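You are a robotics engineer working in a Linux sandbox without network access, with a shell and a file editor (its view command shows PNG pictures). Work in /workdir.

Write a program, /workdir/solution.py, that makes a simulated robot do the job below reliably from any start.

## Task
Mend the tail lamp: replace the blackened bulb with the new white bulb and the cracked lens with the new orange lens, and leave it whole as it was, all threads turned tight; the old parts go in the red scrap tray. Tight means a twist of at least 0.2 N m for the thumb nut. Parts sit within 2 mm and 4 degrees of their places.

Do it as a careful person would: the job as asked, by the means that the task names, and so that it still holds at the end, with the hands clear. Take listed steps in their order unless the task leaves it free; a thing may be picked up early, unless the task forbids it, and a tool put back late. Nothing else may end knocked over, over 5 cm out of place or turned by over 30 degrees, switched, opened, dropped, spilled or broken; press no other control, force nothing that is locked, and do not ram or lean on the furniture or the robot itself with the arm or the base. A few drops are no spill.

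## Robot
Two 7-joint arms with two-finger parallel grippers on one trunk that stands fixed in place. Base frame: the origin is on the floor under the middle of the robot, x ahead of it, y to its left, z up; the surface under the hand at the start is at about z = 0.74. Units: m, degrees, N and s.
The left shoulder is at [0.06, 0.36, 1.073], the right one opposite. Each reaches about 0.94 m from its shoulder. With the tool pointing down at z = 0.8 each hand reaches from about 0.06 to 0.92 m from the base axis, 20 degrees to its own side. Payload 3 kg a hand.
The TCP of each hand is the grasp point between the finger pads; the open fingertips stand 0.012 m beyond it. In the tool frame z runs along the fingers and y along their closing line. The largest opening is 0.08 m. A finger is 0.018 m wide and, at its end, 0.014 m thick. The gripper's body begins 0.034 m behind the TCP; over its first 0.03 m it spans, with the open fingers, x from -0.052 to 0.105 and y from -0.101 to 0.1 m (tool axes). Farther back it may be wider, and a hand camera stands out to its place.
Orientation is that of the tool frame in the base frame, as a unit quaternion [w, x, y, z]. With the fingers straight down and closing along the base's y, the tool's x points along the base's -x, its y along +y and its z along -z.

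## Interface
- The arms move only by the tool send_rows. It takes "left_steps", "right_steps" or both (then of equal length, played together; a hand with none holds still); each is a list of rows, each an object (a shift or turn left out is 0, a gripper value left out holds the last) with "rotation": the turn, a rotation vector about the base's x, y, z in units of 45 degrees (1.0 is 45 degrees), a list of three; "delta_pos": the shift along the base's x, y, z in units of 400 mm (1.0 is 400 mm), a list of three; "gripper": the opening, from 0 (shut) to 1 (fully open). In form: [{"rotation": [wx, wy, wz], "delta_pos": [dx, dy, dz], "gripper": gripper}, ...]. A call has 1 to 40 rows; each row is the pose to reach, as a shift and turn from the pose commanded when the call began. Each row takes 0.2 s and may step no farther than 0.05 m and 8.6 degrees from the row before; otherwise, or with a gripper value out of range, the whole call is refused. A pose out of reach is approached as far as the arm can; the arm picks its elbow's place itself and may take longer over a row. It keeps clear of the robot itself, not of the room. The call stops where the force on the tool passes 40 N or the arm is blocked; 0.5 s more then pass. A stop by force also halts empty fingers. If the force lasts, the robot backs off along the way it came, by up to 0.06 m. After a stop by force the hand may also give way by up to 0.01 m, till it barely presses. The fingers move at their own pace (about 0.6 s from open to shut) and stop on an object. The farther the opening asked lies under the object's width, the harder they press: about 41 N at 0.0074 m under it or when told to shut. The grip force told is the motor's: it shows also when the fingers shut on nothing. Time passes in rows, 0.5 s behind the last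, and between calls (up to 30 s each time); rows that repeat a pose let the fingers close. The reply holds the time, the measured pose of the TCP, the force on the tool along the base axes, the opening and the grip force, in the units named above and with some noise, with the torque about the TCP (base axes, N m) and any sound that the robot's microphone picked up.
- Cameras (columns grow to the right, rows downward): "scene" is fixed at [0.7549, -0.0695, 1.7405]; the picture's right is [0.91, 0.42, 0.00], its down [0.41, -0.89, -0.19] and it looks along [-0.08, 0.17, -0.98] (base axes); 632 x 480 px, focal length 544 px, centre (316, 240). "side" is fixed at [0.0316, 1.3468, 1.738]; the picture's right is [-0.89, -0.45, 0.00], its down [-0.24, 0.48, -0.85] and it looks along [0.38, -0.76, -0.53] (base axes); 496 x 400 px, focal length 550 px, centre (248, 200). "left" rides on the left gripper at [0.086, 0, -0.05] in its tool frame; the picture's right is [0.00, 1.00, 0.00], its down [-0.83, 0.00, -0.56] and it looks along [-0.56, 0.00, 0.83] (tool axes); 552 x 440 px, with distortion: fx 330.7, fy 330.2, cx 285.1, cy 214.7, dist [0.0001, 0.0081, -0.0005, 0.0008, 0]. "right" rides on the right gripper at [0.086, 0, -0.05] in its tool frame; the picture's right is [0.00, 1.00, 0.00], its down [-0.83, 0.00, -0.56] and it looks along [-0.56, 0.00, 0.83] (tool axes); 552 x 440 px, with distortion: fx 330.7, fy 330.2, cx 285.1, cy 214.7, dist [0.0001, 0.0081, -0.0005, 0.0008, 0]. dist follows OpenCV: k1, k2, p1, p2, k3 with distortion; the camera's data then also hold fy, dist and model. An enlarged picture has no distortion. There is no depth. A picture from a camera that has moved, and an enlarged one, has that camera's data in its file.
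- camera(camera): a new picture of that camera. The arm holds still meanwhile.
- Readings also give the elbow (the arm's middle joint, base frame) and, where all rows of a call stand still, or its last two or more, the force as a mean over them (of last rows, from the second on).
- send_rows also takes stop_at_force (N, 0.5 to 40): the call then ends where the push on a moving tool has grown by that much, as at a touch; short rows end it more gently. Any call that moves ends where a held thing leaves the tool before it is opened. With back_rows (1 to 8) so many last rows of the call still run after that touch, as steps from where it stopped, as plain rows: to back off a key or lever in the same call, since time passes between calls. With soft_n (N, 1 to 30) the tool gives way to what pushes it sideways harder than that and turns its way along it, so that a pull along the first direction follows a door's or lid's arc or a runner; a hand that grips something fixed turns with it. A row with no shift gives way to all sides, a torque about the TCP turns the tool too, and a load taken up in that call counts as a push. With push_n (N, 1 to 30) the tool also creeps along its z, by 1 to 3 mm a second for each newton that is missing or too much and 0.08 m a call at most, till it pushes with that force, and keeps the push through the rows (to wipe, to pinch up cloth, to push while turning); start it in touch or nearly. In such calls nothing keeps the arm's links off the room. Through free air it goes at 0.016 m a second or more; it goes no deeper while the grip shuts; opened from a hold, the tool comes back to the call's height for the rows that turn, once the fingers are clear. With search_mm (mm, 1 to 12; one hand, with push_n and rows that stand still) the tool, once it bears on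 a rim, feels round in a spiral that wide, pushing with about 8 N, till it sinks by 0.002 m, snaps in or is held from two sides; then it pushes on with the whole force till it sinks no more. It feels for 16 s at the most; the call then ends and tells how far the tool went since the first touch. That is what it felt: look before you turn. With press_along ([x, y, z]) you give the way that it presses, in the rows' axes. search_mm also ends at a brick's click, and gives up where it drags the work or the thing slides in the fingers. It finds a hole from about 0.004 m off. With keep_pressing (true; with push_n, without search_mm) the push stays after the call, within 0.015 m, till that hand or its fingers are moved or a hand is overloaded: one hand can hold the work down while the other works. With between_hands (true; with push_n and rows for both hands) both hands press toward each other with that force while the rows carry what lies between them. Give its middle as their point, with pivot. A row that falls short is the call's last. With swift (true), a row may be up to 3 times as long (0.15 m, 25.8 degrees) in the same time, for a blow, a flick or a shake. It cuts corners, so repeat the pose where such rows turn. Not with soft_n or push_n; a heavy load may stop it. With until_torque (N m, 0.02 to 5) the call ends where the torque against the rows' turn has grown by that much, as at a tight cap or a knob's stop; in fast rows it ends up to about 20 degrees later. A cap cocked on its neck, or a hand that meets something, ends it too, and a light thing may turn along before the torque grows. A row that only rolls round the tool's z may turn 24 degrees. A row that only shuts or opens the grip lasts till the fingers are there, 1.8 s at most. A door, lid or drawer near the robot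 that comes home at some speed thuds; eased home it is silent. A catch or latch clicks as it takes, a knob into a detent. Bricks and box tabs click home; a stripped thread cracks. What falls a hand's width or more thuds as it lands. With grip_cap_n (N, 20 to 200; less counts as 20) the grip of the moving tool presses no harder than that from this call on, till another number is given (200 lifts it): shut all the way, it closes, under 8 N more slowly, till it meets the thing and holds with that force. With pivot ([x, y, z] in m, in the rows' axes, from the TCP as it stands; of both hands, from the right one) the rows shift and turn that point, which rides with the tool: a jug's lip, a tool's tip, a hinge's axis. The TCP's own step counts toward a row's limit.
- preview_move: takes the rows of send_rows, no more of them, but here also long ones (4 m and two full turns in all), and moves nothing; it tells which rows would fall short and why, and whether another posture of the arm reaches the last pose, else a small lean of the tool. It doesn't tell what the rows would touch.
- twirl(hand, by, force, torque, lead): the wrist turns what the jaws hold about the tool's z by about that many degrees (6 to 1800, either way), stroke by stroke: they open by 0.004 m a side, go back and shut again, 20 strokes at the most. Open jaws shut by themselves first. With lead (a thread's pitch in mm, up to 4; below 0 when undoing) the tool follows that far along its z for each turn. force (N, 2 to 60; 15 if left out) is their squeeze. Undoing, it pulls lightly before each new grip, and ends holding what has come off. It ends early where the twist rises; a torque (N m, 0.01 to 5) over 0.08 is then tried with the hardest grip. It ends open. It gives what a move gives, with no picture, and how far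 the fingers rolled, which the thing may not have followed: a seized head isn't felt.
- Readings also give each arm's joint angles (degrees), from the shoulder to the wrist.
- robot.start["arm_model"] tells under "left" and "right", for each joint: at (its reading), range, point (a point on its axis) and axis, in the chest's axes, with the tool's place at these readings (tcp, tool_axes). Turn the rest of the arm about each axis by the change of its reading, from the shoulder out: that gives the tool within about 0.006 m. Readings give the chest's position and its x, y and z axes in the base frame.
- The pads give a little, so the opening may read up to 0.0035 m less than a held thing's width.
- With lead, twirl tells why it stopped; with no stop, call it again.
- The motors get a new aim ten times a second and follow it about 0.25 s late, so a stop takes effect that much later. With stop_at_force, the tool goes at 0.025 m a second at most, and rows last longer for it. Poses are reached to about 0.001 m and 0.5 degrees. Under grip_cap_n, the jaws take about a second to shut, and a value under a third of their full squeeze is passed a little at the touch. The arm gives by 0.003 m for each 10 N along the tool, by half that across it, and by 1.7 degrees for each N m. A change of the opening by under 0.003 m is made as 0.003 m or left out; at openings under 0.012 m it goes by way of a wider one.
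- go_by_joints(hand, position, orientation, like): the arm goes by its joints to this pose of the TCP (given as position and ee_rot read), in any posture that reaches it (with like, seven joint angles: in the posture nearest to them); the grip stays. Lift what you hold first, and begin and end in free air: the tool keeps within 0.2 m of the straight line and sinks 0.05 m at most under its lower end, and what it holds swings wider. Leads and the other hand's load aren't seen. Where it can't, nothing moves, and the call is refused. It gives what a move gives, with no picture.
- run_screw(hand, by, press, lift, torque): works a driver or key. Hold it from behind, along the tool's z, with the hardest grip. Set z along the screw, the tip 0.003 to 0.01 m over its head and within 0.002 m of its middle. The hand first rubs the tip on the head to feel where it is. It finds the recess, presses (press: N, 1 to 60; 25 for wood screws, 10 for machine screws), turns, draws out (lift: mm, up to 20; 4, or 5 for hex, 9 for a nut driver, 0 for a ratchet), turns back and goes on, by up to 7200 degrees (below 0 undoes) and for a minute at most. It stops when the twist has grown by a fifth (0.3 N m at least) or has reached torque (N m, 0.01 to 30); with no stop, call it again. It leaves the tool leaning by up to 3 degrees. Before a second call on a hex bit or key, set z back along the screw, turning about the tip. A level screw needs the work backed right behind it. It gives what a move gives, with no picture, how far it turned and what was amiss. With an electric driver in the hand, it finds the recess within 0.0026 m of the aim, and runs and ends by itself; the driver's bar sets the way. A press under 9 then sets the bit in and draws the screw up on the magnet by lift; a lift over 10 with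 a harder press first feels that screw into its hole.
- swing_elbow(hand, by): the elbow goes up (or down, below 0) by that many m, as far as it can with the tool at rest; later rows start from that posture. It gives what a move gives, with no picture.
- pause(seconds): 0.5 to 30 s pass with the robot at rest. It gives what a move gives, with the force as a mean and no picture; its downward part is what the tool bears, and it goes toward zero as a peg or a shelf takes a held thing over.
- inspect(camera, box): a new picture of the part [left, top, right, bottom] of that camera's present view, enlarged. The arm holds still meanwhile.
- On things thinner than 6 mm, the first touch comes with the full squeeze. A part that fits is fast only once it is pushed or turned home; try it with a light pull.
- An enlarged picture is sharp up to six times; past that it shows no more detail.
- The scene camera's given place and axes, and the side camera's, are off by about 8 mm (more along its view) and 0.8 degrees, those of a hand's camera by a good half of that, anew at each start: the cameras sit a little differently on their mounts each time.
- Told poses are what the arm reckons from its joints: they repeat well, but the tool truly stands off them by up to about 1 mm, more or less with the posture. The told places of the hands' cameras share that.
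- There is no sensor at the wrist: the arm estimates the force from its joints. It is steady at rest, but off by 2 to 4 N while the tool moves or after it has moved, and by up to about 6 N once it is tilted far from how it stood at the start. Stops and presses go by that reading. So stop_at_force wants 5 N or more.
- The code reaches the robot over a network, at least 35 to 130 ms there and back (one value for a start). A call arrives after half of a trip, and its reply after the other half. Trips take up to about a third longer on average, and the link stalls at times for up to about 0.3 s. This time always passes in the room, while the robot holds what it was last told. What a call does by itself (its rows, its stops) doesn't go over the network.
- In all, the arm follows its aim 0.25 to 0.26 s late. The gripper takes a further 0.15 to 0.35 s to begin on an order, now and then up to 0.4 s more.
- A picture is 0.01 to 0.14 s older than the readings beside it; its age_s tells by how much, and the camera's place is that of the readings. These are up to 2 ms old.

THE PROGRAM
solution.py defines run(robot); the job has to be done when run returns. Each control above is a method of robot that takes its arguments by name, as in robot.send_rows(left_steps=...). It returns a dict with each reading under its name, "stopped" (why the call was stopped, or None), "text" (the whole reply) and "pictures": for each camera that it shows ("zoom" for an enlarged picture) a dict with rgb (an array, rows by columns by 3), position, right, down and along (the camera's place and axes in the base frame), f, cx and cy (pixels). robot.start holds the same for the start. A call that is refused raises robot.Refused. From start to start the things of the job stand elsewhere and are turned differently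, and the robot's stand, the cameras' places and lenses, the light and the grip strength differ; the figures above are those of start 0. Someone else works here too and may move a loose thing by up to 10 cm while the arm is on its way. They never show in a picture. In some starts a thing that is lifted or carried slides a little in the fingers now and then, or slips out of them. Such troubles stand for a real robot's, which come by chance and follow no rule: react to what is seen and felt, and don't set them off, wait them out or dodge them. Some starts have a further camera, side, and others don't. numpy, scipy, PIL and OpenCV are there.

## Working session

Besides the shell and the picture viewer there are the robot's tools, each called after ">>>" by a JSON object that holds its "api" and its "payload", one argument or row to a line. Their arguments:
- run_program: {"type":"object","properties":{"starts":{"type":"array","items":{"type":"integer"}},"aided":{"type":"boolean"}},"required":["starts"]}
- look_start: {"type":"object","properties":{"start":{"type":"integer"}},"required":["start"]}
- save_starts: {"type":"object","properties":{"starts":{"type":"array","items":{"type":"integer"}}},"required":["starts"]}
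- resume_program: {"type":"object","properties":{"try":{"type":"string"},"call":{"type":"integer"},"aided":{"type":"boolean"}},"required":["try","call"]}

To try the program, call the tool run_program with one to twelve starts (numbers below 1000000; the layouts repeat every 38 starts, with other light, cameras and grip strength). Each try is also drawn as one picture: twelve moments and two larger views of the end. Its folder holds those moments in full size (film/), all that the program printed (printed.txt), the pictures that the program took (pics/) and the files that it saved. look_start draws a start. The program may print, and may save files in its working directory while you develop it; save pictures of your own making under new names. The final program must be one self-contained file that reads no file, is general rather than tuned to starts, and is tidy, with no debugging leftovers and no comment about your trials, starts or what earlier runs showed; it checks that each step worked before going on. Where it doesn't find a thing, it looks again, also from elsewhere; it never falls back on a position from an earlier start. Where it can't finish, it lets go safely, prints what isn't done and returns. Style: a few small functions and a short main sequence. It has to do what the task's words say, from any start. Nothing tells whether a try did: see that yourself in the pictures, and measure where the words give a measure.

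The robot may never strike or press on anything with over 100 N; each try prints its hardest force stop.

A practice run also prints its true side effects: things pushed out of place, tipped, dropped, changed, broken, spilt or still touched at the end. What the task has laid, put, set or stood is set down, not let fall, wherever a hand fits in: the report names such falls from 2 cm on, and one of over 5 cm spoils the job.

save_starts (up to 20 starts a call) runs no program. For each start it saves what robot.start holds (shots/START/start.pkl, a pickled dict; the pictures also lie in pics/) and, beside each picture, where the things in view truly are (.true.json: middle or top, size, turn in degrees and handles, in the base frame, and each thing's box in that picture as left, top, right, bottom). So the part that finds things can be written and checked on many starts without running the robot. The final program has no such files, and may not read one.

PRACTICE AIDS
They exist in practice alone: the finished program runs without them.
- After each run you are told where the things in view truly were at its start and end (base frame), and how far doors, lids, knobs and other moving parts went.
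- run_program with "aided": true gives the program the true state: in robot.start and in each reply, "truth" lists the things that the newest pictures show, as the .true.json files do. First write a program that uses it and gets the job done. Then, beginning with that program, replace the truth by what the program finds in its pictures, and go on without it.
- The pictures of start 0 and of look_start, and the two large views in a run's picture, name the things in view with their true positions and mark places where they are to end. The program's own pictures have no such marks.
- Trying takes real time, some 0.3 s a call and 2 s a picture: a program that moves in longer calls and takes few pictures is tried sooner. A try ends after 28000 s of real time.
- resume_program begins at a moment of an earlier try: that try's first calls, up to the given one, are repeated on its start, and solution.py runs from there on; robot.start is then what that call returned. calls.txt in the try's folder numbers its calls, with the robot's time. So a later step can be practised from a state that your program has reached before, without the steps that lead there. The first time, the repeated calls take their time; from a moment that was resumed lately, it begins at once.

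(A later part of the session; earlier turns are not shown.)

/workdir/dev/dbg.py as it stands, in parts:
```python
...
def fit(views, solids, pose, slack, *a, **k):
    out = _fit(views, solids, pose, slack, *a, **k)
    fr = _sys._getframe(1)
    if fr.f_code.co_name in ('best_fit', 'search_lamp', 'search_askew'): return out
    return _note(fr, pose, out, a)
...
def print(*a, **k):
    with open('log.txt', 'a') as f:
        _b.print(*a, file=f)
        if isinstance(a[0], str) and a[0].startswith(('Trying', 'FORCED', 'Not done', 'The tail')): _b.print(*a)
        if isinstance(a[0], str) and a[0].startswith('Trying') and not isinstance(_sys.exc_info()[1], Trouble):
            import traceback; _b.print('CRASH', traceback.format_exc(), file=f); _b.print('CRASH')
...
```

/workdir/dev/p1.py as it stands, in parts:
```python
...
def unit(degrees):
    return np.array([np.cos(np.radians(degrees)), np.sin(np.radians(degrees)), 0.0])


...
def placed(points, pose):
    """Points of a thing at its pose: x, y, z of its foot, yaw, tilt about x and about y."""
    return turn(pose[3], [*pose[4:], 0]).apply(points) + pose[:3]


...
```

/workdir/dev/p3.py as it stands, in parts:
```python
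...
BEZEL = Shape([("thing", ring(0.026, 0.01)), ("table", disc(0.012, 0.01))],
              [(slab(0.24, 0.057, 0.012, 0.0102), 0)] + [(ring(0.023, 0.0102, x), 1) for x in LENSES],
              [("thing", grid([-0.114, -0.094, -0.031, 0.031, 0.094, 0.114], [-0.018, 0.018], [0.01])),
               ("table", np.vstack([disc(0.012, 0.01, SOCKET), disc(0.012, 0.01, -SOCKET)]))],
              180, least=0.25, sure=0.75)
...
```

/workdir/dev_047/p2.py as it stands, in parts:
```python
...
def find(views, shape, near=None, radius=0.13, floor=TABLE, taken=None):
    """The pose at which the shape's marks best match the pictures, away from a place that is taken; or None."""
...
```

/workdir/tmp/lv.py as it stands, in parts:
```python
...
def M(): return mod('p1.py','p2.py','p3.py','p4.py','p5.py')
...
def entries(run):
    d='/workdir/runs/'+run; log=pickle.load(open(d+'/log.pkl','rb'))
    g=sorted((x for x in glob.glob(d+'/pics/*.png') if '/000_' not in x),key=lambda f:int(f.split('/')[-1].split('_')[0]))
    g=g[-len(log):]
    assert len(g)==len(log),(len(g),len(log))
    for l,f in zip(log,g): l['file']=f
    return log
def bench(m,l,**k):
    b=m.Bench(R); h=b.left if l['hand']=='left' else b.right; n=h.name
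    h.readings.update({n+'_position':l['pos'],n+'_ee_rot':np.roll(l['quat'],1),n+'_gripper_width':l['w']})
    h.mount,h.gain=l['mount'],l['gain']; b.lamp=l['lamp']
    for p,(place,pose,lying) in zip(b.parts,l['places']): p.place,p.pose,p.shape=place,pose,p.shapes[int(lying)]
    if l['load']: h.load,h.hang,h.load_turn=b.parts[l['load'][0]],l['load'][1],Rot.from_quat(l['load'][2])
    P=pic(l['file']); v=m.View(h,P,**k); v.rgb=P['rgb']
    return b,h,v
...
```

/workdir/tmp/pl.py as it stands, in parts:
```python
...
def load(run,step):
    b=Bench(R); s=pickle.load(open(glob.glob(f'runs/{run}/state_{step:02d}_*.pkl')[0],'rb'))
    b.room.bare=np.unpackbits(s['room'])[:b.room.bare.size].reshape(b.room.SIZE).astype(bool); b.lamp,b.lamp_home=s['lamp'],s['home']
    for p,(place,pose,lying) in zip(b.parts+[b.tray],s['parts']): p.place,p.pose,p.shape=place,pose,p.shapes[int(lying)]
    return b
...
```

```bash
cd /workdir && cat dev/p5.py; cat dev/x3.py dev/x4.py; cat res.sh
```

```text
# ---------------------------------------------------------------- the steps

STROKE, STROKE_LEAD, THREAD = 80.0, 0.00022, 0.006
LAMP_GRIP = 0.0315


def survey(bench):
    views = bench.look_round()
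    bench.find_lamp(views)
    for hand in reversed(bench.hands):
        views += bench.calibrate(hand, views)
    bench.room.note(views, afresh=True)
    for hand, part in ((bench.right, bench.tray), (bench.left, bench.new_lens), (bench.left, bench.new_bulb)):
        if not any(measure([view for view in views if view.hand is seer], part) for seer in (hand, hand.other)):
            bench.locate(hand, part)


def work_pose(bench):
    """The nearest pose of the lamp, by a free way, at which both hands can work on it."""
    room, lamp = bench.room, bench.lamp
    heights = np.maximum(bench.heights("lamp", bench.new_lens, bench.new_bulb), LOW * (room.inland < 0.01))
    heights[room.under(placed(LAMP_FOOT, lamp), 0.008)] = 0.0
    roomy, leaflet = ndimage.maximum_filter(heights, 7), ndimage.distance_transform_edt(heights < 0.06) * room.CELL
    shifts = grid(0.015 * np.arange(-18, 9), 0.015 * np.arange(-16, 17), [0.0])
    best, goal = 3.0, None
    for yaw in [lamp[3], *range(-114, -65, 8)]:
        turned, centres = wrap(yaw - lamp[3]), lamp[:3] + shifts
        moved = np.linalg.norm(shifts, axis=1) + 0.001 * abs(turned)
        costs = moved + 0.03 * (moved > 0) + 2 * (abs(wrap(yaw + 90)) > 27)
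        for stage in np.linspace(0.125, 1, 8):
            foot = lamp[:3] + stage * shifts[:, None] + turn(lamp[3] + stage * turned).apply(LAMP_FOOT)
            costs += 20 * room.overlap(heights, foot)
        costs += 0.3 * room.overlap(roomy, foot) * (moved > 0)
        for x in (-STUD, STUD):
            nuts = centres + x * unit(yaw) + 0.05 * UP
            costs += bench.left.strain(nuts, yaw) + 10 * np.maximum(0.135 - leaflet[room.index(nuts)], 0)
        costs += 0.5 * bench.right.strain(centres + SOCKET * unit(yaw) + 0.05 * UP, yaw + 180)
        if costs.min() < best:
            best, goal = costs.min(), pose_at(centres[costs.argmin()], yaw)
    if goal is None:
        raise Trouble("there is no room to work on the lamp")
    return goal


def slide_lamp(bench, goal):
    """Takes the lamp by its sides and slides it over the table."""
    hand, offsets = bench.left, np.array([0.0, -0.03, 0.03, -0.06, 0.06, -0.085])
    bench.see_lamp(hand)
    yaw, grips = hand.along(bench.lamp), grid(offsets, [0.0], [LAMP_GRIP])
    end_yaw, heights = yaw + wrap(goal[3] - bench.lamp[3]), bench.heights("lamp")
    at_end = placed(grips, goal)[:, None] + attitude(end_yaw).apply(hand_points(0.08))
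    costs = abs(offsets) + 0.3 * hand.strain(placed(grips, goal), end_yaw) + 10 * bench.room.overlap(heights, at_end)
    point, _, _ = bench.plan(hand, placed(grips, bench.lamp), {(yaw, 0.0): costs}, 0.08, heights)
    grip = turn(-bench.lamp[3]).apply(point - bench.lamp[:3])
    bench.travel(hand, point + 0.06 * UP, yaw, opening=0.08)
    if not bench.track(bench.look(hand)):
        raise Trouble("the lamp has been moved")
    bench.lower(hand, placed(grip, bench.lamp), hand.along(bench.lamp), 0.0, "lamp")
    hand.clasp("lamp", 0.064, 200, 0.005)
    hand.go(placed(grip, goal), end_yaw, step=0.005, stop_at_force=18)
    lamp_yaw = goal[3] + hand.stance[0] - end_yaw
    bench.lamp = pose_at(at(hand.pos - turn(lamp_yaw).apply(grip), TABLE), lamp_yaw)
    hand.let_go()
    hand.back_off(0.06)
    bench.see_lamp(hand)
    if not in_place(bench.lamp, goal):
        raise Trouble("the lamp didn't slide all the way")


def swept(bench, goal, margin):
    return bench.room.under(np.vstack([placed(LAMP_FOOT, pose) for pose in (bench.lamp, goal)]), margin)


def draw_lamp_near(bench):
    goal = work_pose(bench)
    if not in_place(bench.lamp, goal):
        bench.lamp_home = bench.lamp.copy() if bench.lamp_home is None else bench.lamp_home
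        bench.reserved = swept(bench, goal, 0.025)
        for part in (bench.new_lens, bench.new_bulb):
            if part.place == "table" and bench.reserved[bench.room.index(part.outline())].any():
                bench.pick(bench.left, part)
                bench.park(bench.left)
        slide_lamp(bench, goal)
    bench.reserved, bench.work_place = False, bench.lamp.copy()


def strokes(hand, count, way, shut=0.021):
    """Turns a nut by short strokes, which keep the fingers off the lens beside it; way 1 undoes it."""
    rows = []
    for done in range(count):
        before, after = (way * STROKE_LEAD * k * UP for k in (done, done + 1))
        turns = [way * angle * UP for angle in np.linspace(0, STROKE, 5)]
        rows += [(before, turns[0], shut)] + [(after, spin, shut) for spin in turns[1:]]
        rows += [(after, spin, 0.032) for spin in reversed(turns)]
    hand.send(rows, grip_cap_n=200)


def uncatch(hand, point, yaw):
    """A nut that has caught on the very start of its thread comes off only after a turn in."""
    hand.settle(point, yaw + STROKE / 2)
    strokes(hand, 4, -1)
    hand.settle(point - 4 * STROKE_LEAD * UP, yaw - STROKE / 2)
    for _ in range(2):
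        strokes(hand, 4, 1)


def unscrew(bench, nut):
    hand, place = bench.left, nut.place
    if place not in ("lamp", "astray"):
        return
    bench.see_lamp(hand)
    yaw, _ = bench.reach_for(hand, nut, {(hand.along(bench.lamp), 0.0): 0.0})
    nut.pose[2] = TABLE + BEZEL_TOP + THREAD
    point = nut.pose[:3] + nut.grip * UP
    hand.grip(0.032)
    if place == "lamp":
        hand.settle(point - THREAD * UP, yaw - STROKE / 2)
        for shut in [0.017] + [0.021] * 7:
            strokes(hand, 4, 1, shut)
    for again in range(6):
        if again or place == "astray":
            uncatch(hand, point, yaw)
        hand.settle(point, yaw)
        hand.take(nut, (yaw, 0.0))
        if hand.lifts_freely(0.004, 0.02):
            return bench.park(hand)
        nut.place, hand.load = place, None
        hand.go(point, yaw)
        hand.grip(0.032)
    raise Trouble("the thumb nut doesn't come off")


def take_off_bezel(bench):
    if bench.bezel.place == "lamp":
        bench.see_lamp(bench.left)
        bench.pick(bench.left, bench.bezel)
        bench.park(bench.left)


def scrap(bench, part):
    tray, hand = bench.tray, bench.user(part)
    if part.place == "tray":
        return
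    bench.locate(hand, tray)
    if part.place == "lamp":
        bench.see_lamp(hand)
    bench.hand_over(part)
    bench.pick(hand, part)
    offsets = grid(np.linspace(-0.045, 0.045, 13), np.linspace(-0.024, 0.024, 7), [TRAY_FLOOR])
    costs = abs(abs(offsets[:, 0]) - 0.035)
    stances = {(hand.bearing(tray.pose), lean): costs + 0.03 + 0.001 * lean for lean in (10, 18)}
    stances.update(ranked(tray.pose[3] + np.array([0, 180, 90, -90]), hand.load_stance[1], costs))
    bench.set_down(hand, placed(offsets, tray.pose), stances, bench.heights())
    if not bench.in_tray(part):
        part.lose(part.pose)
        raise Trouble(f"the {part.name} isn't in the tray")


def loosen_bulb(bench):
    """The left hand pulls the old bulb out of its catch while the right hand holds the lamp down."""
    left, right, bulb = bench.left, bench.right, bench.old_bulb
    if left.askew > 30:
        left.retire()
    view = bench.see_lamp(left)
    if share([view], "dark", placed(disc(0.009, 0.0) + bulb.seat, bench.lamp)) < 0.2:
        raise Trouble("the bulb under the cracked lens isn't the blackened one")
    yaw, lean = bench.reach_for(left, bulb, {(bench.lamp[3], 22.0): 0.0}, above=0.002)
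    left.clasp(bulb.name, bulb.width, 35)
    start = left.pos
    right.go(bench.on_lamp(0.14, 0, 0.17), yaw + 180, 22, opening=0.0, grip_cap_n=30)
    right.go(bench.on_lamp(0.003, 0, LENS_TOP + 0.026), yaw + 180, 22, step=0.02, stop_at_force=10)
    if abs(right.feel_for(TABLE + LENS_TOP + 0.0145, 0.004)) > 0.004:
        raise Trouble("the right hand doesn't rest on the lamp")
    right.press(24, 0.003)
    before = left.push
    for _ in range(8):
        heard = left.shift(0.002 * UP, hold=1).get("heard")
        free = bool(heard) or (left.pos[2] > start[2] + 0.005 and left.push > before - 4)
        if free:
            break
    left.go(start + 0.003 * free * UP, yaw, lean)
    left.let_go()
    right.shift(0.025 * UP, 0.008)
    right.go(bench.on_lamp(0.14, 0, 0.17), yaw + 180, 22)
    left.back_off()
    if not free:
        raise Trouble("the blackened bulb doesn't come out")


def fit_bulb(bench):
    hand, bulb = bench.left, bench.new_bulb
    hand.heard = ""
    point, yaw = bench.offer(bulb, 0.016), hand.along(bench.lamp)
    for k in range(9):
        if hand.pos[2] > point[2] + 0.009:
            hand.go(at(hand.pos, point[2] + 0.02), yaw)
            hand.settle(point + (0.0014 + 0.00012 * k) * unit(yaw + 180 + 137 * k) + 0.02 * UP, yaw)
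            hand.touch_down(0.024)
    if hand.pos[2] > point[2] + 0.009:
        raise Trouble("the new bulb doesn't find its socket")
    hand.shift(hand.press(32, 0.0015) * 0.0004 * UP)
    if "snap" not in hand.heard:
        raise Trouble("the new bulb doesn't snap home")
    bench.release(bulb)


def fit_lens(bench):
    if bench.feel_in(bench.new_lens, 0.006) > 0.0025:
        raise Trouble("the new lens doesn't go into its seat")
    bench.release(bench.new_lens)
    bench.feel_seated(bench.new_lens)


def fit_bezel(bench):
    hand, point = bench.left, bench.offer(bench.bezel, 0.024)
    for _ in range(3):
        if hand.pos[2] > point[2] + 0.0025:
            hand.wriggle(hand.along(bench.lamp))
            hand.touch_down(hand.pos[2] - point[2] + 0.004)
    if hand.pos[2] > point[2] + 0.0025:
        raise Trouble("the bezel doesn't go down over the studs")
    bench.release(bench.bezel)


def tighten(hand, point, yaw):
    """One slow stroke with the hardest grip; tells whether the twist rose at once."""
    hand.settle(point, yaw + STROKE / 2)
    hand.clasp("thumb nut", 0.0242, 200)
    rows = [(np.zeros(3), -angle * UP, None) for angle in np.linspace(5, STROKE, 16)]
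    stopped = hand.send(rows, until_torque=0.36)["stopped"]
    turned = wrap(yaw + STROKE / 2 - hand.stance[0])
    hand.grip(0.032)
    return "torque" in (stopped or "") and turned < 30


def screw_on(bench, nut):
    hand = bench.left
    unscrew(bench, nut)
    if bench.feel_in(nut, 0.014) > THREAD + 0.003:
        raise Trouble("the thumb nut doesn't find its stud")
    nut.place, hand.load = "lamp", None
    point, yaw = at(hand.pos, TABLE + BEZEL_TOP + nut.grip), hand.along(bench.lamp)
    hand.grip(0.032)
    hand.settle(point + THREAD * UP, yaw + STROKE / 2)
    for _ in range(6):
        strokes(hand, 4, -1)
    tight = any(tighten(hand, point, yaw) and tighten(hand, point, yaw) for _ in range(16))
    hand.settle(point, yaw)
    hand.back_off()
    bench.feel_seated(nut)
    if not tight:
        raise Trouble("the thumb nut doesn't get tight")


def put_lamp_back(bench):
    bench.work_place, home = None, bench.lamp_home
    if home is not None and not (swept(bench, home, 0.0) & bench.room.under(bench.tray.outline())).any():
        slide_lamp(bench, home)


def clear_hands(bench):
    bench.free_hands()
    for hand in bench.hands:
        hand.retire()


def attempt(bench, task, step, *arguments):
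    """Does a step, starting it afresh after trouble; tells whether it got done."""
    for again in range(7):
        try:
            if step is not clear_hands:
                if again:
                    bench.recover()
                if bench.work_place is not None and not in_place(bench.lamp, bench.work_place, 0.03, 12):
                    draw_lamp_near(bench)
            step(bench, *arguments)
            return True
        except Exception as trouble:
            print(f"Trying to {task}: {trouble}")
    return False


def run(robot):
    bench = Bench(robot)
    steps = [("find the things", survey),
             ("bring the lamp within reach", draw_lamp_near),
             *(("undo a thumb nut", unscrew, nut) for nut in bench.nuts),
             ("take off the bezel", take_off_bezel),
             ("scrap the cracked lens", scrap, bench.old_lens),
             ("loosen the blackened bulb", loosen_bulb),
             ("scrap the blackened bulb", scrap, bench.old_bulb),
             ("fit the new bulb", fit_bulb),
             ("fit the new lens", fit_lens),
             ("put the bezel back", fit_bezel),
             *(("screw a thumb nut tight", screw_on, nut) for nut in bench.nuts),
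             ("put the lamp back", put_lamp_back)]
    while steps and attempt(bench, *steps[0]):
        steps.pop(0)
    attempt(bench, "clear the hands", clear_hands)
    print("Not done: " + "; ".join(step[0] for step in steps) if steps else "The tail lamp is mended.")

_DROP = {(0.53, 0.29, 1.02): 0.018, (0.46, 0.31, 0.99): 0.018, (0.56, 0.35, 1.01): 0.04, (0.55, 0.3, 1.01): 0.04, (0.4695, 0.399, 1.0519): -1, (0.4527, 0.3201, 1.043): -1}
_send2 = Hand.send
def send2(self, rows, **o):
    r = _send2(self, rows, **o); b = _S['bench']
    if 'drop' not in _S:
        _S['drop'] = next((v for k, v in _DROP.items() if np.linalg.norm(np.array(k) - self.robot.start['left_position']) < 0.01), None); _S['dropped'] = set()
    if _S['drop'] and self.load is not None and (self.load, _S['step']) not in _S['dropped'] and _S['step'] > 2:
        p, seat = self.pos + self.rot.apply(self.hang), b.seat_of(self.load)
        low = (self.pos + self.rot.apply(np.vstack(self.load_solids(1.0))))[:, 2].min() - TABLE
        if (0.015 < low < 0.034 and apart(p, seat) > 0.05) if _S['drop'] < 0 else apart(p, seat) < 0.006 and p[2] - seat[2] > min(_S['drop'], 0.025 if _S['step'] > 8 or 'nut' in self.load.name else 1):
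            _S['dropped'].add((self.load, _S['step'])); print('FORCED DROP', self.load.name, round(p[2] - seat[2], 3))
            _send2(self, [(np.zeros(3), np.zeros(3), self.opening + 0.005)] * 3); self.shift(0.03 * UP)
            lost, self.load = self.load, None; lost.lose(self.pos); raise Trouble('dropped on purpose')
    return r
Hand.send = send2
_sl = Bench.search_lamp
def search_lamp(self, part):
    r = _sl(self, part); tn = _TN.get(part.name, part.name); t = _S['truth'].get(tn) or min(_S['truth']['nuts'], key=lambda t: apart(t['centre'], part.pose))
    print('SEARCHED', part.name, r, 'seat', self.seat_of(part)[:3], 'true', t['centre'], t['yaw'], t['tilt']); return r
Bench.search_lamp = search_lamp

def scrap(bench, part):
    rng = np.random.default_rng(int(abs(bench.lamp[0]) * 1e6) % 9973)
    hand, bezel = bench.left, bench.bezel
    home = bezel.pose.copy()
    for cycle in range(_S.get('cycles', 7)):
        def carry(bench):
            bench.see_lamp(hand); bench.fetch(bezel)
        if not _attempt(bench, 'fetch the bezel', carry): break
        heights = bench.heights(); lampless = bench.heights('lamp')
        start, yaw0, yaw1 = hand.pos, hand.stance[0], hand.along(bench.lamp)
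        fr = np.linspace(0.05, 0.8, 16)
        poses = [pose_at(at(start + f * (bench.lamp[:3] - start), TABLE), yaw0 + f * wrap(yaw1 - yaw0)) for f in fr]
        foot = grid(np.linspace(-0.11, 0.11, 23), np.linspace(-0.02, 0.02, 5), [0.0])
        over = np.array([bench.room.overlap(heights, placed(foot, p)) > 0 for p in poses])
        other = np.array([bench.room.overlap(lampless, placed(foot, p)) > 0 for p in poses])
        w = 0.01 + over + 2 * other
        k = rng.choice(len(fr), p=w / w.sum())
        bench.travel(hand, at(poses[k], TABLE + 0.08), poses[k][3])
        _send(hand, [(np.zeros(3), np.zeros(3), 0.078)] * 4); hand.load = None; bezel.lose(hand.pos); z = hand.pos[2]
        hand.shift(0.05 * UP); hand.shift(0.05 * UP); hand.picture()
        t = _S['truth'].get('chrome bezel')
        print('FORCED', t['centre'][2], t['tilt'], '#%d' % _S['n'])
        def back(bench):
            bench.recover()
        if not _attempt(bench, 'recover the bezel', back): break
    _S['last'] = 0
for _name in ('search_lamp', 'search_askew'):
    def _wrap(f, _name=_name):
        def g(self, part):
            r = f(self, part); tn = _TN.get(part.name, part.name); t = _S['truth'].get(tn) or min(_S['truth']['nuts'], key=lambda t: apart(t['centre'], part.pose))
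            print('SEARCHED', _name, part.name, round(r[0], 2), r[1], 'true', t['centre'], t['yaw'], t['tilt'], '#%d' % _S['n']); return r
        return g
    setattr(Bench, _name, _wrap(getattr(Bench, _name)))
_bh = Bench.best_hold
def best_hold(self, hand, part):
    r = _bh(self, hand, part); print('HOLD', r, part.pose); return r
Bench.best_hold = best_hold
#!/bin/sh
# res.sh RUN STEP [LAST] [DROP]
cd /workdir; f=$(ls runs/$1/state_$(printf %02d $2)_*.pkl | tail -1); n=$(basename $f .pkl | cut -d_ -f3)
python3 -c "
print('_S[\"resume\"] =',repr(open('$f','rb').read())); print('_S[\"resume_call\"] =',$n); print('_S[\"last\"] =',${3:-99}); print('_S[\"drop\"] =',${4:-None}); print('_S[\"dropped\"] = set()')" > tmp/res.py
./mk.sh dev/dbg.py dev/x3.py tmp/res.py; echo "resume $1 at call $n"
```

```bash
cd /workdir && cat dev/dbg.py; ls runs | grep -E '^047'; ls runs/047_start2281 | head -40
```

```text
# ================================================================ development logging
import sys as _sys, time as _time, pickle as _pickle
np.set_printoptions(precision=4, suppress=True, linewidth=220)
_S = {'truth': {}, 'pic': 0, 'bench': None, 'n': 0}
def _t(): return '%6.1f' % _S['bench'].left.readings['time']
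def _truth(reply):
    for t in reply.get('truth') or []:
        if 'centre' in t:
            k = t['name']
            if 'nut' in k:
                _S['truth'].setdefault('nuts', []); _S['truth']['nuts'] = [x for x in reply['truth'] if 'nut' in x['name'] and 'centre' in x]
            else: _S['truth'][k] = t
_send = Hand.send
def send(self, rows, **o):
    who = _sys._getframe(1); names = []
    while who and len(names) < 4: names.append(who.f_code.co_name); who = who.f_back
    names = [n for n in names if n not in ('follow', 'send', 'send2')][:3]
    try:
        r = _send(self, rows, **o); return r
    finally:
        r = self.readings
        st = (r.get('stopped') or '')
        if st or o or names[0] not in ('go', 'travel') or 'short' in r['text']:
            print(_t(), '#%d' % _S['n'], self.name[0], '<'.join(names), self.pos, np.round(self.stance, 1), 'F', r[self.name + '_force'], 'Tz', r[self.name + '_ft_torque'][2], 'w', self.opening, 'j3 %d' % r[self.name + '_joint angles'][2],
              st[:70], [l for l in r['text'].split('\n') if l.startswith(('heard', 'the left tool went')) or 'short' in l] or '')
Hand.send = send
_picture = Hand.picture
def picture(self):
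    r = self.robot.camera(camera=self.name); _truth(r)
    _S.setdefault('log', []).append(dict(n=_S['n'], hand=self.name, pos=self.pos, quat=self.rot.as_quat(), w=self.opening, mount=self.mount.copy(), gain=self.gain, truth=r.get('truth'),
        lamp=_S['bench'].lamp, places=[(p.place, p.pose, p.shapes.index(p.shape)) for p in _S['bench'].parts], load=None if self.load is None else (_S['bench'].parts.index(self.load), self.hang, self.load_turn.as_quat())))
    _pickle.dump(_S['log'], open('log.pkl', 'wb'))
    if self.load is not None:
        ts = [t for t in r.get('truth') or [] if t['name'] == _TN.get(self.load.name, self.load.name) and 'centre' in t]
        if ts:
            t = min(ts, key=lambda t: np.linalg.norm(t['centre'] - self.pos))
            print(_t(), '   held', self.load.name, 'true offset', np.round(1000 * self.rot.inv().apply(t['centre'] - self.pos), 1), 'hang', np.round(self.hang * 1000, 1), 'yaw', t['yaw'], round(self.stance[0]), 'tilt', t['tilt'])
    return r['pictures'][self.name]
Hand.picture = picture
_fit = fit
def fit(views, solids, pose, slack, *a, **k):
    out = _fit(views, solids, pose, slack, *a, **k)
    fr = _sys._getframe(1)
    if fr.f_code.co_name in ('best_fit', 'search_lamp', 'search_askew'): return out
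    return _note(fr, pose, out, a)
_best = best_fit
def best_fit(views, shape, pose):
    out = _best(views, shape, pose); _note(_sys._getframe(1), pose, (out[0], None, out[1]), ()); return out
_TN = {'lamp': 'tail lamp body', 'new lens': 'orange lens', 'new bulb': 'white bulb', 'bezel': 'chrome bezel', 'scrap tray': 'red scrap tray'}
def _note(fr, pose, out, a):
    who = fr.f_code.co_name
    part = fr.f_locals.get('part'); name = part.name if part else 'lamp'
    tn = {'lamp': 'tail lamp body', 'new lens': 'orange lens', 'new bulb': 'white bulb', 'bezel': 'chrome bezel', 'scrap tray': 'red scrap tray'}.get(name, name)
    t = _S['truth'].get(tn)
    if 'nut' in tn and _S['truth'].get('nuts'): t = min(_S['truth']['nuts'], key=lambda t: apart(t['centre'], out[0]))
    print(_t(), '#%d' % _S['n'], '   fit', who, name, out[0][:3], np.round(out[0][3:], 1), 'm %.2f' % out[2], 'moved', np.round((out[0] - pose)[:3] * 1000, 1),
          ('ERR', np.round((out[0][:2] - t['centre'][:2]) * 1000, 1).tolist(), t['centre'][2], t['yaw'], t['tilt']) if t else '', out[1] if a else '')
    return out
_init = Bench.__init__
class _Counted:
    def __init__(s, robot): s._r = robot; s.start = dict(robot.start); s.Refused = robot.Refused
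    def __getattr__(s, k):
        f = getattr(s._r, k)
        def g(**o):
            _S['calls'] += 1; r = f(**o); _S['n'] = _S['calls']
            if k == 'go_by_joints': print(_t(), '#%d' % _S['n'], 'by joints', o['hand'], _S['bench'].left.readings[o['hand'] + '_joint angles'], '->', r[o['hand'] + '_joint angles'], r['stopped'])
            return r
        return g
_S['calls'] = 0
def init(self, robot):
    robot = _Counted(robot)
    if 'resume' in _S:
        _S['calls'] = _S['resume_call']; robot.start = robot.pause(seconds=0.5)
    _init(self, robot); _S['bench'] = self
    if 'resume' in _S:
        s = _pickle.loads(_S['resume']); _S['skip'] = s['step']
        self.room.bare = np.unpackbits(s['room'])[:self.room.bare.size].reshape(self.room.SIZE).astype(bool); self.lamp, self.lamp_home = s['lamp'], s['home']; self.work_place = s['lamp'].copy() if s['step'] > 1 else None
        for p, (place, pose, lying) in zip(self.parts + [self.tray], s['parts']): p.place, p.pose, p.shape = place, pose, p.shapes[int(lying)]
        for h, (gain, mount) in zip(self.hands, s['hands']): h.gain, h.mount = gain, mount
Bench.__init__ = init
_attempt = attempt
def attempt(bench, task, step, *a):
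    print('=====', _t(), '#%d' % _S['n'], step.__name__, [getattr(x, 'name', x) for x in a])
    n = _S['n'] = _S['calls']
    robots = [h.robot for h in bench.hands]
    state = dict(room=np.packbits(bench.room.bare), lamp=bench.lamp, home=bench.lamp_home, parts=[(p.place, p.pose, p.shapes.index(p.shape)) for p in bench.parts + [bench.tray]],
                 hands=[(h.gain, h.mount) for h in bench.hands], step=_S.get('step', 0))
    _pickle.dump(state, open('state_%02d_%d.pkl' % (state['step'], n), 'wb'))
    _S['step'] = state['step'] + 1
    if _S['step'] > _S.get('last', 99) + 1 and step.__name__ != 'clear_hands': return False
    if _S['step'] <= _S.get('skip', 0): return True
    return _attempt(bench, task, step, *a)
import builtins as _b
def print(*a, **k):
    with open('log.txt', 'a') as f:
        _b.print(*a, file=f)
        if isinstance(a[0], str) and a[0].startswith(('Trying', 'FORCED', 'Not done', 'The tail')): _b.print(*a)
        if isinstance(a[0], str) and a[0].startswith('Trying') and not isinstance(_sys.exc_info()[1], Trouble):
            import traceback; _b.print('CRASH', traceback.format_exc(), file=f); _b.print('CRASH')
_plan = Bench.plan
def plan(self, hand, spots, stances, opening, heights):
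    im = np.uint8(np.clip(heights * 2500, 0, 255))[::-1, ::-1]
    try:
        r = _plan(self, hand, spots, stances, opening, heights); print(_t(), '   plan', _sys._getframe(1).f_code.co_name, r[0], round(r[1], 1), r[2]); return r
    except Trouble:
        cv2.imwrite('heights%d.png' % _S['n'], im); raise
Bench.plan = plan
_wp = work_pose
def work_pose(bench):
    cv2.imwrite('heights.png', np.uint8(np.clip(bench.heights() * 2500, 0, 255))[::-1, ::-1])
    g = _wp(bench); print('   work pose', bench.lamp, '->', g); return g
047_start2281
047_start2284
047_start2287
047_start2288
047_start2306
047_start2309
047_start2310
047_start2312
047_start2313
047_start2314
047_start2316
047_start2317
calls.txt
film
film.png
heights.png
log.pkl
log.txt
pics
printed.txt
solution.py
state_00_0.pkl
state_01_34.pkl
state_02_49.pkl
state_03_81.pkl
state_04_109.pkl
state_05_123.pkl
state_06_147.pkl
state_07_174.pkl
state_08_198.pkl
state_09_257.pkl
state_10_290.pkl
state_11_319.pkl
state_12_393.pkl
state_13_474.pkl
state_14_487.pkl
```

```bash
cd /workdir && cat runs/050_start2317/printed.txt | head -40; grep -n "FORCED\|Trying\|HOLD\|SEARCHED" runs/050_start2317/log.txt | cut -c1-220; python3 - <<'E'
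import pickle
L=pickle.load(open('/workdir/runs/050_start2317/log.pkl','rb'))
last=None
for e in L:
    for t in e['truth'] or []:
        if t['name']=='white bulb' and 'centre' in t:
            c=tuple(round(x,3) for x in t['centre'])
            if c!=last: print(e['n'],c,t['tilt'],t['yaw']); last=c
E
```

```text
FORCED 0.761 8 #131
FORCED 0.75 2 #167
FORCED 0.755 21 #204
Trying to recover the bezel: the bezel doesn't come off
Trying to recover the bezel: the hand met something on its way to the bezel
Trying to recover the bezel: the hand met something on its way to the bezel
Trying to recover the bezel: the hand met something on its way to the bezel
Trying to recover the bezel: the hand met something on its way to the bezel
FORCED 0.745 0 #312
FORCED 0.748 6 #348
FORCED 0.745 0 #382
FORCED 0.753 7 #418
Not done: loosen the blackened bulb; scrap the blackened bulb; fit the new bulb; fit the new lens; put the bezel back; screw a thumb nut tight; screw a thumb nut tight; put the lamp back
82:FORCED 0.761 8 #131
85:SEARCHED search_askew bezel 0.99 [  0.7509   0.2298   0.7556 -75.5181  -7.654   -2.1094] true [0.75, 0.23, 0.761] -75.0 8 #137
86:HOLD (-0.031, -90, 0.016, 0.044) [  0.7509   0.2298   0.7556 -75.5181  -7.654   -2.1094]
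105:FORCED 0.75 2 #167
108:SEARCHED search_askew bezel 0.92 [   0.6962    0.3358    0.7455 -135.8255   -1.2659    1.9127] true [0.696, 0.334, 0.75] -136.0 2 #173
109:HOLD (-0.031, 90, 0.016, 0.044) [   0.6962    0.3358    0.7455 -135.8255   -1.2659    1.9127]
128:FORCED 0.755 21 #204
131:SEARCHED search_askew bezel 0.94 [  0.704    0.3816   0.7512  -7.9711 -21.3416   2.8344] true [0.704, 0.382, 0.755] -8.0 21 #210
132:HOLD (0.031, -90, 0.016, 0.044) [  0.704    0.3816   0.7512  -7.9711 -21.3416   2.8344]
138:Trying to recover the bezel: the bezel doesn't come off
142:SEARCHED search_askew bezel 1.0 [  0.701    0.3881   0.7477 -10.2819 -15.5985   2.9106] true [0.701, 0.388, 0.752] -10.0 15 #225
143:HOLD (-0.05, 0, 0.0565, 0.075) [  0.701    0.3881   0.7477 -10.2819 -15.5985   2.9106]
146:Trying to recover the bezel: the hand met something on its way to the bezel
150:SEARCHED search_askew bezel 1.0 [  0.7009   0.388    0.7476 -10.4097 -14.8036   2.6711] true [0.701, 0.388, 0.752] -10.0 15 #238
151:HOLD (0.05, 0, 0.0565, 0.075) [  0.7009   0.388    0.7476 -10.4097 -14.8036   2.6711]
154:Trying to recover the bezel: the hand met something on its way to the bezel
158:SEARCHED search_askew bezel 0.99 [  0.7012   0.388    0.7471 -10.3132 -15.4773   2.7569] true [0.701, 0.388, 0.752] -10.0 15 #251
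159:HOLD (0.05, 180, 0.0565, 0.075) [  0.7012   0.388    0.7471 -10.3132 -15.4773   2.7569]
162:Trying to recover the bezel: the hand met something on its way to the bezel
166:SEARCHED search_askew bezel 0.99 [  0.7013   0.3883   0.7472 -10.3352 -15.2734   2.593 ] true [0.701, 0.388, 0.752] -10.0 15 #265
167:HOLD (-0.05, 180, 0.0565, 0.075) [  0.7013   0.3883   0.7472 -10.3352 -15.2734   2.593 ]
170:Trying to recover the bezel: the hand met something on its way to the bezel
174:SEARCHED search_askew bezel 1.0 [  0.7015   0.3881   0.7478 -10.296  -15.4229   2.7381] true [0.701, 0.388, 0.752] -10.0 15 #278
175:HOLD (0.031, 90, 0.016, 0.044) [  0.7015   0.3881   0.7478 -10.296  -15.4229   2.7381]
197:FORCED 0.745 0 #312
200:SEARCHED search_askew bezel 1.0 [  0.7083   0.3272   0.7402 -36.7981  -0.2649   0.0225] true [0.708, 0.326, 0.745] -37.0 0 #318
201:HOLD (0.031, -90, 0.016, 0.044) [  0.7083   0.3272   0.7402 -36.7981  -0.2649   0.0225]
220:FORCED 0.748 6 #348
223:SEARCHED search_askew bezel 0.99 [ 0.7074  0.226   0.7431 19.3352 -5.8105 -2.2103] true [0.707, 0.225, 0.748] 19.0 6 #354
224:HOLD (0.05, 0, 0.0565, 0.075) [ 0.7074  0.226   0.7431 19.3352 -5.8105 -2.2103]
243:FORCED 0.745 0 #382
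246:SEARCHED search_askew bezel 1.0 [  0.7317   0.2468   0.7396 -91.3197   0.0586  -0.7256] true [0.731, 0.246, 0.745] -91.0 0 #388
247:HOLD (-0.031, 90, 0.016, 0.044) [  0.7317   0.2468   0.7396 -91.3197   0.0586  -0.7256]
266:FORCED 0.753 7 #418
269:SEARCHED search_lamp bezel 0.25 [  0.6866   0.1144   0.7913 284.1655   1.2594  -4.3158] true [0.722, 0.141, 0.753] -82.0 7 #424
270:SEARCHED search_askew bezel 0.99 [  0.7223   0.1427   0.7478 -82.023    1.1342   6.5518] true [0.722, 0.141, 0.753] -82.0 7 #428
271:HOLD (-0.031, -90, 0.016, 0.044) [  0.7223   0.1427   0.7478 -82.023    1.1342   6.5518]
4 (0.713, 0.419, 0.751) 80 71.0
167 (0.669, 0.43, 0.751) 80 -162.0
204 (0.673, 0.437, 0.751) 80 -165.0
223 (0.661, 0.699, 0.011) 80 -62.0
```

```bash
cd /workdir && cat tmp/t_askew.py; cat tmp/lv.py; grep -n "FORCED\|Trying\|HOLD\|SEARCHED" runs/050_start2284/log.txt | cut -c1-220 | tail -22
```

```text
import sys,re,time; sys.path.insert(0,'tmp')
from lv import *
m=M()
for s in sys.argv[1:]:
    txt=open('runs/%s/log.txt'%s).read()
    ns=[int(x) for x in re.findall(r'SEARCHED search_askew.*#(\d+)',txt)]
    L=entries(s)
    for n in ns[:5]:
        ls=[l for l in L if l['n']<=n][-2:]
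        bs=[bench(m,l) for l in ls]; b=bs[0][0]; vs=iter([x[2] for x in bs])
        b.look_down=lambda *a,**k: next(vs)
        t0=time.time(); r=b.search_askew(b.bezel); t=[x for l in ls for x in true(l,'chrome bezel')]
        out=''
        if r[1] is not None:
            b.bezel.pose=r[1]; b.room.bare[:]=True; b.tray.pose=None; out=b.best_hold(b.left,b.bezel)
        print(s,n,round(r[0],2),r[1],t and (t[-1]['centre'],t[-1]['yaw'],t[-1]['tilt']),'%.1fs'%(time.time()-t0),out)
import sys,pickle,glob,json,types
sys.path.insert(0,'/workdir/tmp')
from off import mod,sheet
from ds import pic
import numpy as np,cv2
from scipy.spatial.transform import Rotation as Rot
np.set_printoptions(precision=4,suppress=True,linewidth=200)
def M(): return mod('p1.py','p2.py','p3.py','p4.py','p5.py')
class R:
    start={'left_position':[0.5,0.3,0.95],'left_ee_rot':[0,0,1,0],'right_position':[0.4,-0.42,1.04],'right_ee_rot':[0,0,1,0],'left_gripper_width':0.04,'right_gripper_width':0.08}
def entries(run):
    d='/workdir/runs/'+run; log=pickle.load(open(d+'/log.pkl','rb'))
    g=sorted((x for x in glob.glob(d+'/pics/*.png') if '/000_' not in x),key=lambda f:int(f.split('/')[-1].split('_')[0]))
    g=g[-len(log):]
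    assert len(g)==len(log),(len(g),len(log))
    for l,f in zip(log,g): l['file']=f
    return log
def bench(m,l,**k):
    b=m.Bench(R); h=b.left if l['hand']=='left' else b.right; n=h.name
    h.readings.update({n+'_position':l['pos'],n+'_ee_rot':np.roll(l['quat'],1),n+'_gripper_width':l['w']})
    h.mount,h.gain=l['mount'],l['gain']; b.lamp=l['lamp']
    for p,(place,pose,lying) in zip(b.parts,l['places']): p.place,p.pose,p.shape=place,pose,p.shapes[int(lying)]
    if l['load']: h.load,h.hang,h.load_turn=b.parts[l['load'][0]],l['load'][1],Rot.from_quat(l['load'][2])
    P=pic(l['file']); v=m.View(h,P,**k); v.rgb=P['rgb']
    return b,h,v
def draw(m,v,solids,pose,im=None,col=(0,255,0),k=2):
    if im is None: im=cv2.resize(v.rgb,None,fx=k,fy=k,interpolation=cv2.INTER_CUBIC)
    pts,_=m.outline(v,solids,pose,v.hand.mount)
    for p in v.pixels(m.placed(pts,pose)): cv2.circle(im,tuple(np.int32(np.rint((p+0.5)*k-0.5))),1,col,-1)
    return im
def true(l,name):
    return [t for t in l['truth'] or [] if t['name']==name and 'centre' in t]
228:FORCED 0.761 37 #376
231:SEARCHED search_lamp bezel 0.24 [  0.5299   0.1684   0.7698 279.2366   2.4058  -2.1128] true [0.561, 0.208, 0.761] -73.0 37 #382
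232:SEARCHED search_askew bezel 0.27 [  0.6052   0.1275   0.7472 -12.2521  -3.229    5.1346] true [0.561, 0.208, 0.761] -73.0 37 #386
241:Trying to recover the bezel: the bezel has fallen and isn't to be seen
244:SEARCHED search_lamp bezel 0.25 [  0.5299   0.1689   0.7697 279.4554   2.1443  -2.0698] true [0.561, 0.208, 0.761] -73.0 37 #410
245:SEARCHED search_askew bezel 0.25 [  0.5894   0.1483   0.7719 -18.6897  -5.326   14.7428] true [0.561, 0.208, 0.761] -73.0 37 #414
255:Trying to recover the bezel: the bezel has fallen and isn't to be seen
258:SEARCHED search_lamp bezel 0.25 [  0.5298   0.1691   0.77   279.2325   2.1217  -1.7014] true [0.561, 0.208, 0.761] -73.0 37 #439
259:SEARCHED search_askew bezel 0.25 [  0.6098   0.1254   0.7473 -12.0443 -11.123   10.0702] true [0.561, 0.208, 0.761] -73.0 37 #443
269:Trying to recover the bezel: the bezel has fallen and isn't to be seen
272:SEARCHED search_lamp bezel 0.25 [  0.5209   0.1664   0.768  278.6583   3.9981   1.8719] true [0.561, 0.208, 0.761] -73.0 37 #468
273:SEARCHED search_askew bezel 0.27 [  0.6092   0.1277   0.7499 -12.6799  -2.4091   8.2552] true [0.561, 0.208, 0.761] -73.0 37 #472
283:Trying to recover the bezel: the bezel has fallen and isn't to be seen
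286:SEARCHED search_lamp bezel 0.24 [  0.5297   0.1688   0.7696 279.2175   2.1306  -1.7648] true [0.561, 0.208, 0.761] -73.0 37 #497
287:SEARCHED search_askew bezel 0.24 [  0.6147   0.143    0.7423 -24.0051  17.4997  -8.2247] true [0.561, 0.208, 0.761] -73.0 37 #501
297:Trying to recover the bezel: the bezel has fallen and isn't to be seen
301:SEARCHED search_lamp bezel 0.24 [  0.5303   0.1682   0.7695 279.1548   1.8816  -1.5839] true [0.561, 0.208, 0.761] -73.0 37 #527
302:SEARCHED search_askew bezel 0.26 [  0.6088   0.1273   0.749  -11.6773  -8.7715   9.1081] true [0.561, 0.208, 0.761] -73.0 37 #531
312:Trying to recover the bezel: the bezel has fallen and isn't to be seen
315:SEARCHED search_lamp bezel 0.23 [  0.5298   0.1691   0.7697 279.3906   1.8764  -1.5427] true [0.561, 0.208, 0.761] -73.0 37 #556
316:SEARCHED search_askew bezel 0.25 [  0.6082   0.1284   0.7505 -12.7164  -4.9478   8.4576] true [0.561, 0.208, 0.761] -73.0 37 #560
326:Trying to recover the bezel: the bezel has fallen and isn't to be seen
```

```bash
cd /workdir && cat > tmp/t_roll.py <<'E'
import sys,re,time; sys.path.insert(0,'tmp')
from lv import *
m=M()
L=entries('050_start2284')
ims=[]
for n in (386,414):
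    ls=[l for l in L if l['n']<=n][-2:]
    for l in ls:
        b,h,v=bench(m,l); ims.append(v.rgb)
        for ht in (0.005,0.015,0.025):
            print(n,ht,m.find([v],m.FALLEN_BEZEL,b.bezel.pose,0.12,m.TABLE+ht), b.lamp, b.bezel.pose)
im=np.vstack([np.hstack(ims[:2]),np.hstack(ims[2:])])
cv2.imwrite('tmp/roll.png',im[...,::-1])
E
python3 tmp/t_roll.py
```

```text
386 0.005 [0.5323 0.3048 0.745  8.     0.     0.    ] [  0.5316   0.09     0.74   278.4188   0.       0.    ] [  0.5533   0.2028   0.74   -81.642    0.       0.    ]
386 0.015 [0.5383 0.3048 0.755  8.     0.     0.    ] [  0.5316   0.09     0.74   278.4188   0.       0.    ] [  0.5533   0.2028   0.74   -81.642    0.       0.    ]
386 0.025 [ 0.5353  0.3018  0.765  12.      0.      0.    ] [  0.5316   0.09     0.74   278.4188   0.       0.    ] [  0.5533   0.2028   0.74   -81.642    0.       0.    ]
386 0.005 [  0.6703   0.1128   0.745  156.       0.       0.    ] [  0.5316   0.09     0.74   278.4188   0.       0.    ] [  0.5533   0.2028   0.74   -81.642    0.       0.    ]
386 0.015 [  0.6703   0.1188   0.755  160.       0.       0.    ] [  0.5316   0.09     0.74   278.4188   0.       0.    ] [  0.5533   0.2028   0.74   -81.642    0.       0.    ]
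386 0.025 [  0.6643   0.1268   0.765  164.       0.       0.    ] [  0.5316   0.09     0.74   278.4188   0.       0.    ] [  0.5533   0.2028   0.74   -81.642    0.       0.    ]
414 0.005 [ 0.5293  0.3018  0.745  16.      0.      0.    ] [  0.5316   0.09     0.74   278.4188   0.       0.    ] [  0.5533   0.2028   0.74   -81.642    0.       0.    ]
414 0.015 [0.5383 0.3048 0.755  8.     0.     0.    ] [  0.5316   0.09     0.74   278.4188   0.       0.    ] [  0.5533   0.2028   0.74   -81.642    0.       0.    ]
414 0.025 [ 0.5353  0.2988  0.765  32.      0.      0.    ] [  0.5316   0.09     0.74   278.4188   0.       0.    ] [  0.5533   0.2028   0.74   -81.642    0.       0.    ]
414 0.005 [  0.6703   0.1118   0.745  156.       0.       0.    ] [  0.5316   0.09     0.74   278.4188   0.       0.    ] [  0.5533   0.2028   0.74   -81.642    0.       0.    ]
414 0.015 [  0.6703   0.1188   0.755  160.       0.       0.    ] [  0.5316   0.09     0.74   278.4188   0.       0.    ] [  0.5533   0.2028   0.74   -81.642    0.       0.    ]
414 0.025 [  0.6643   0.1278   0.765  164.       0.       0.    ] [  0.5316   0.09     0.74   278.4188   0.       0.    ] [  0.5533   0.2028   0.74   -81.642    0.       0.    ]
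```

View /workdir/tmp/roll.png

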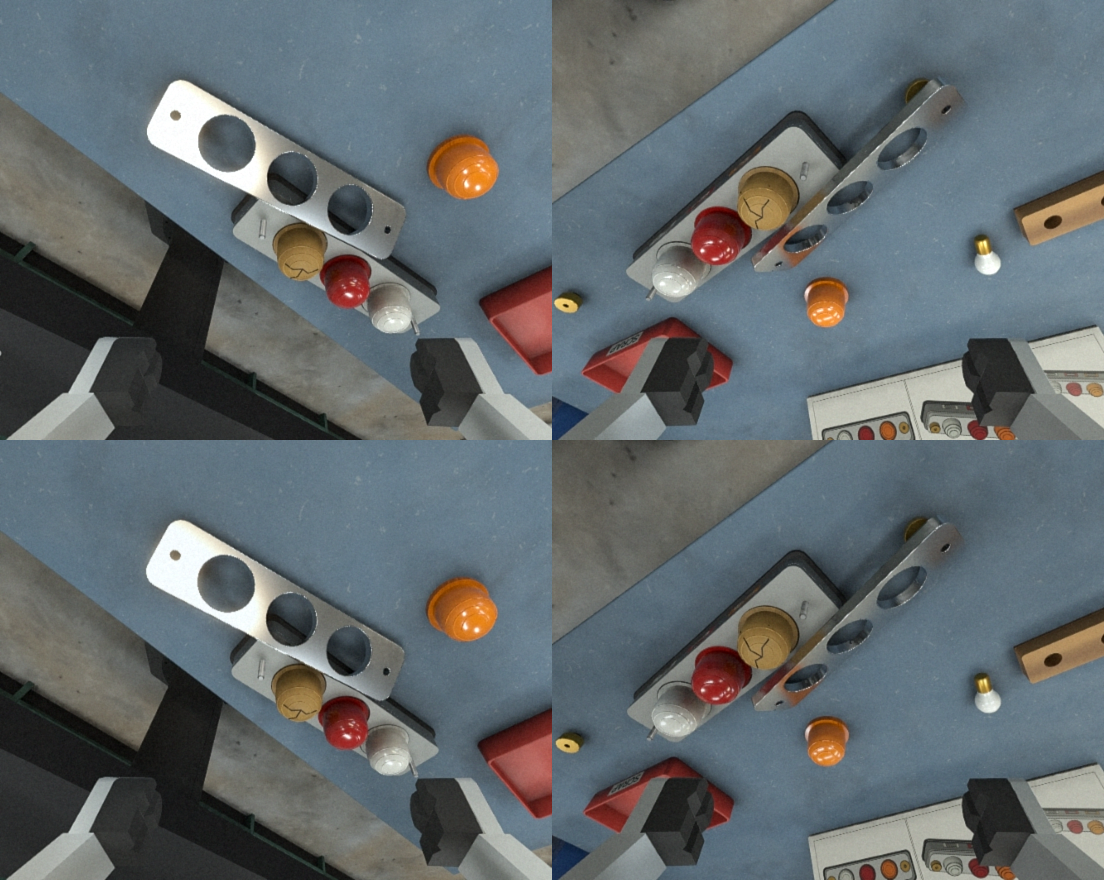

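```bash
cd /workdir && cat > tmp/t_roll2.py <<'E'
import sys,re,time; sys.path.insert(0,'tmp')
from lv import *
from itertools import product
m=M()
L=entries('050_start2284')
slack=[0.01, 0.01, 0.01, 6, 8, 8]
for n in (386,414,443):
    ls=[l for l in L if l['n']<=n][-2:]
    bs=[bench(m,l) for l in ls]; b=bs[0][0]; views=[x[2] for x in bs]; p=b.bezel.pose
    t0=time.time()
    for roll,side in product((-35,35),(-0.015,0,0.015)):
        pose=np.r_[m.placed([0,side,0.016],p),p[3],(roll*m.unit(p[3]))[:2]]
        out=[]
        for k in range(3):
            pose,_,mt=m.fit(views,m.BEZEL.solids,pose,slack,reaches=(24,16,12,8,5,3,2,2)); out.append(round(mt,2))
        print(n,roll,side,out,pose)
    print(time.time()-t0)
E
python3 tmp/t_roll2.py
```

```text
386 -35 -0.015 [np.float64(0.4), np.float64(0.47), np.float64(0.47)] [   0.5348    0.2132    0.7628 -102.001   -19.5689   67.4004]
386 -35 0 [np.float64(0.9), np.float64(0.9), np.float64(0.9)] [  0.5586   0.2081   0.7553 -73.5042 -10.0737  35.2023]
386 -35 0.015 [np.float64(0.9), np.float64(0.9), np.float64(0.9)] [  0.5586   0.2081   0.7553 -73.5032 -10.0752  35.2041]
386 35 -0.015 [np.float64(0.46), np.float64(0.57), np.float64(0.57)] [  0.5398   0.1935   0.7505 -73.9371  17.2949 -57.8979]
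386 35 0 [np.float64(0.28), np.float64(0.33), np.float64(0.34)] [  0.5519   0.2046   0.7693 -91.3431  16.7432 -65.1263]
386 35 0.015 [np.float64(0.51), np.float64(0.89), np.float64(0.89)] [  0.5586   0.2081   0.7553 -73.5085 -10.0634  35.1932]
0.7007086277008057
414 -35 -0.015 [np.float64(0.42), np.float64(0.44), np.float64(0.4)] [   0.5343    0.2133    0.7635 -102.5266  -19.6028   67.4062]
414 -35 0 [np.float64(0.87), np.float64(0.87), np.float64(0.86)] [  0.5583   0.2086   0.7554 -73.7162 -10.0163  34.9945]
414 -35 0.015 [np.float64(0.87), np.float64(0.87), np.float64(0.87)] [  0.5583   0.2086   0.7553 -73.714  -10.0376  35.0102]
414 35 -0.015 [np.float64(0.44), np.float64(0.55), np.float64(0.55)] [  0.5395   0.1941   0.7506 -73.8642  17.0764 -58.0956]
414 35 0 [np.float64(0.25), np.float64(0.35), np.float64(0.36)] [  0.552    0.2054   0.7699 -90.6519  16.5437 -65.7852]
414 35 0.015 [np.float64(0.51), np.float64(0.86), np.float64(0.87)] [  0.5583   0.2086   0.7554 -73.7146 -10.0352  34.9995]
0.6907408237457275
443 -35 -0.015 [np.float64(0.43), np.float64(0.24), np.float64(0.36)] [   0.5346    0.2139    0.763  -102.5892  -19.7175   67.1884]
443 -35 0 [np.float64(0.9), np.float64(0.9), np.float64(0.9)] [  0.5585   0.2082   0.7554 -73.5105 -10.1348  35.3325]
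443 -35 0.015 [np.float64(0.9), np.float64(0.9), np.float64(0.9)] [  0.5585   0.2082   0.7554 -73.5099 -10.133   35.3008]
443 35 -0.015 [np.float64(0.47), np.float64(0.57), np.float64(0.57)] [  0.54     0.1932   0.7506 -73.8757  17.3064 -58.0761]
443 35 0 [np.float64(0.25), np.float64(0.34), np.float64(0.34)] [  0.5514   0.2049   0.7688 -91.2892  16.7548 -65.3175]
443 35 0.015 [np.float64(0.49), np.float64(0.9), np.float64(0.9)] [  0.5585   0.2082   0.7554 -73.512  -10.1313  35.3112]
0.7297484874725342
```

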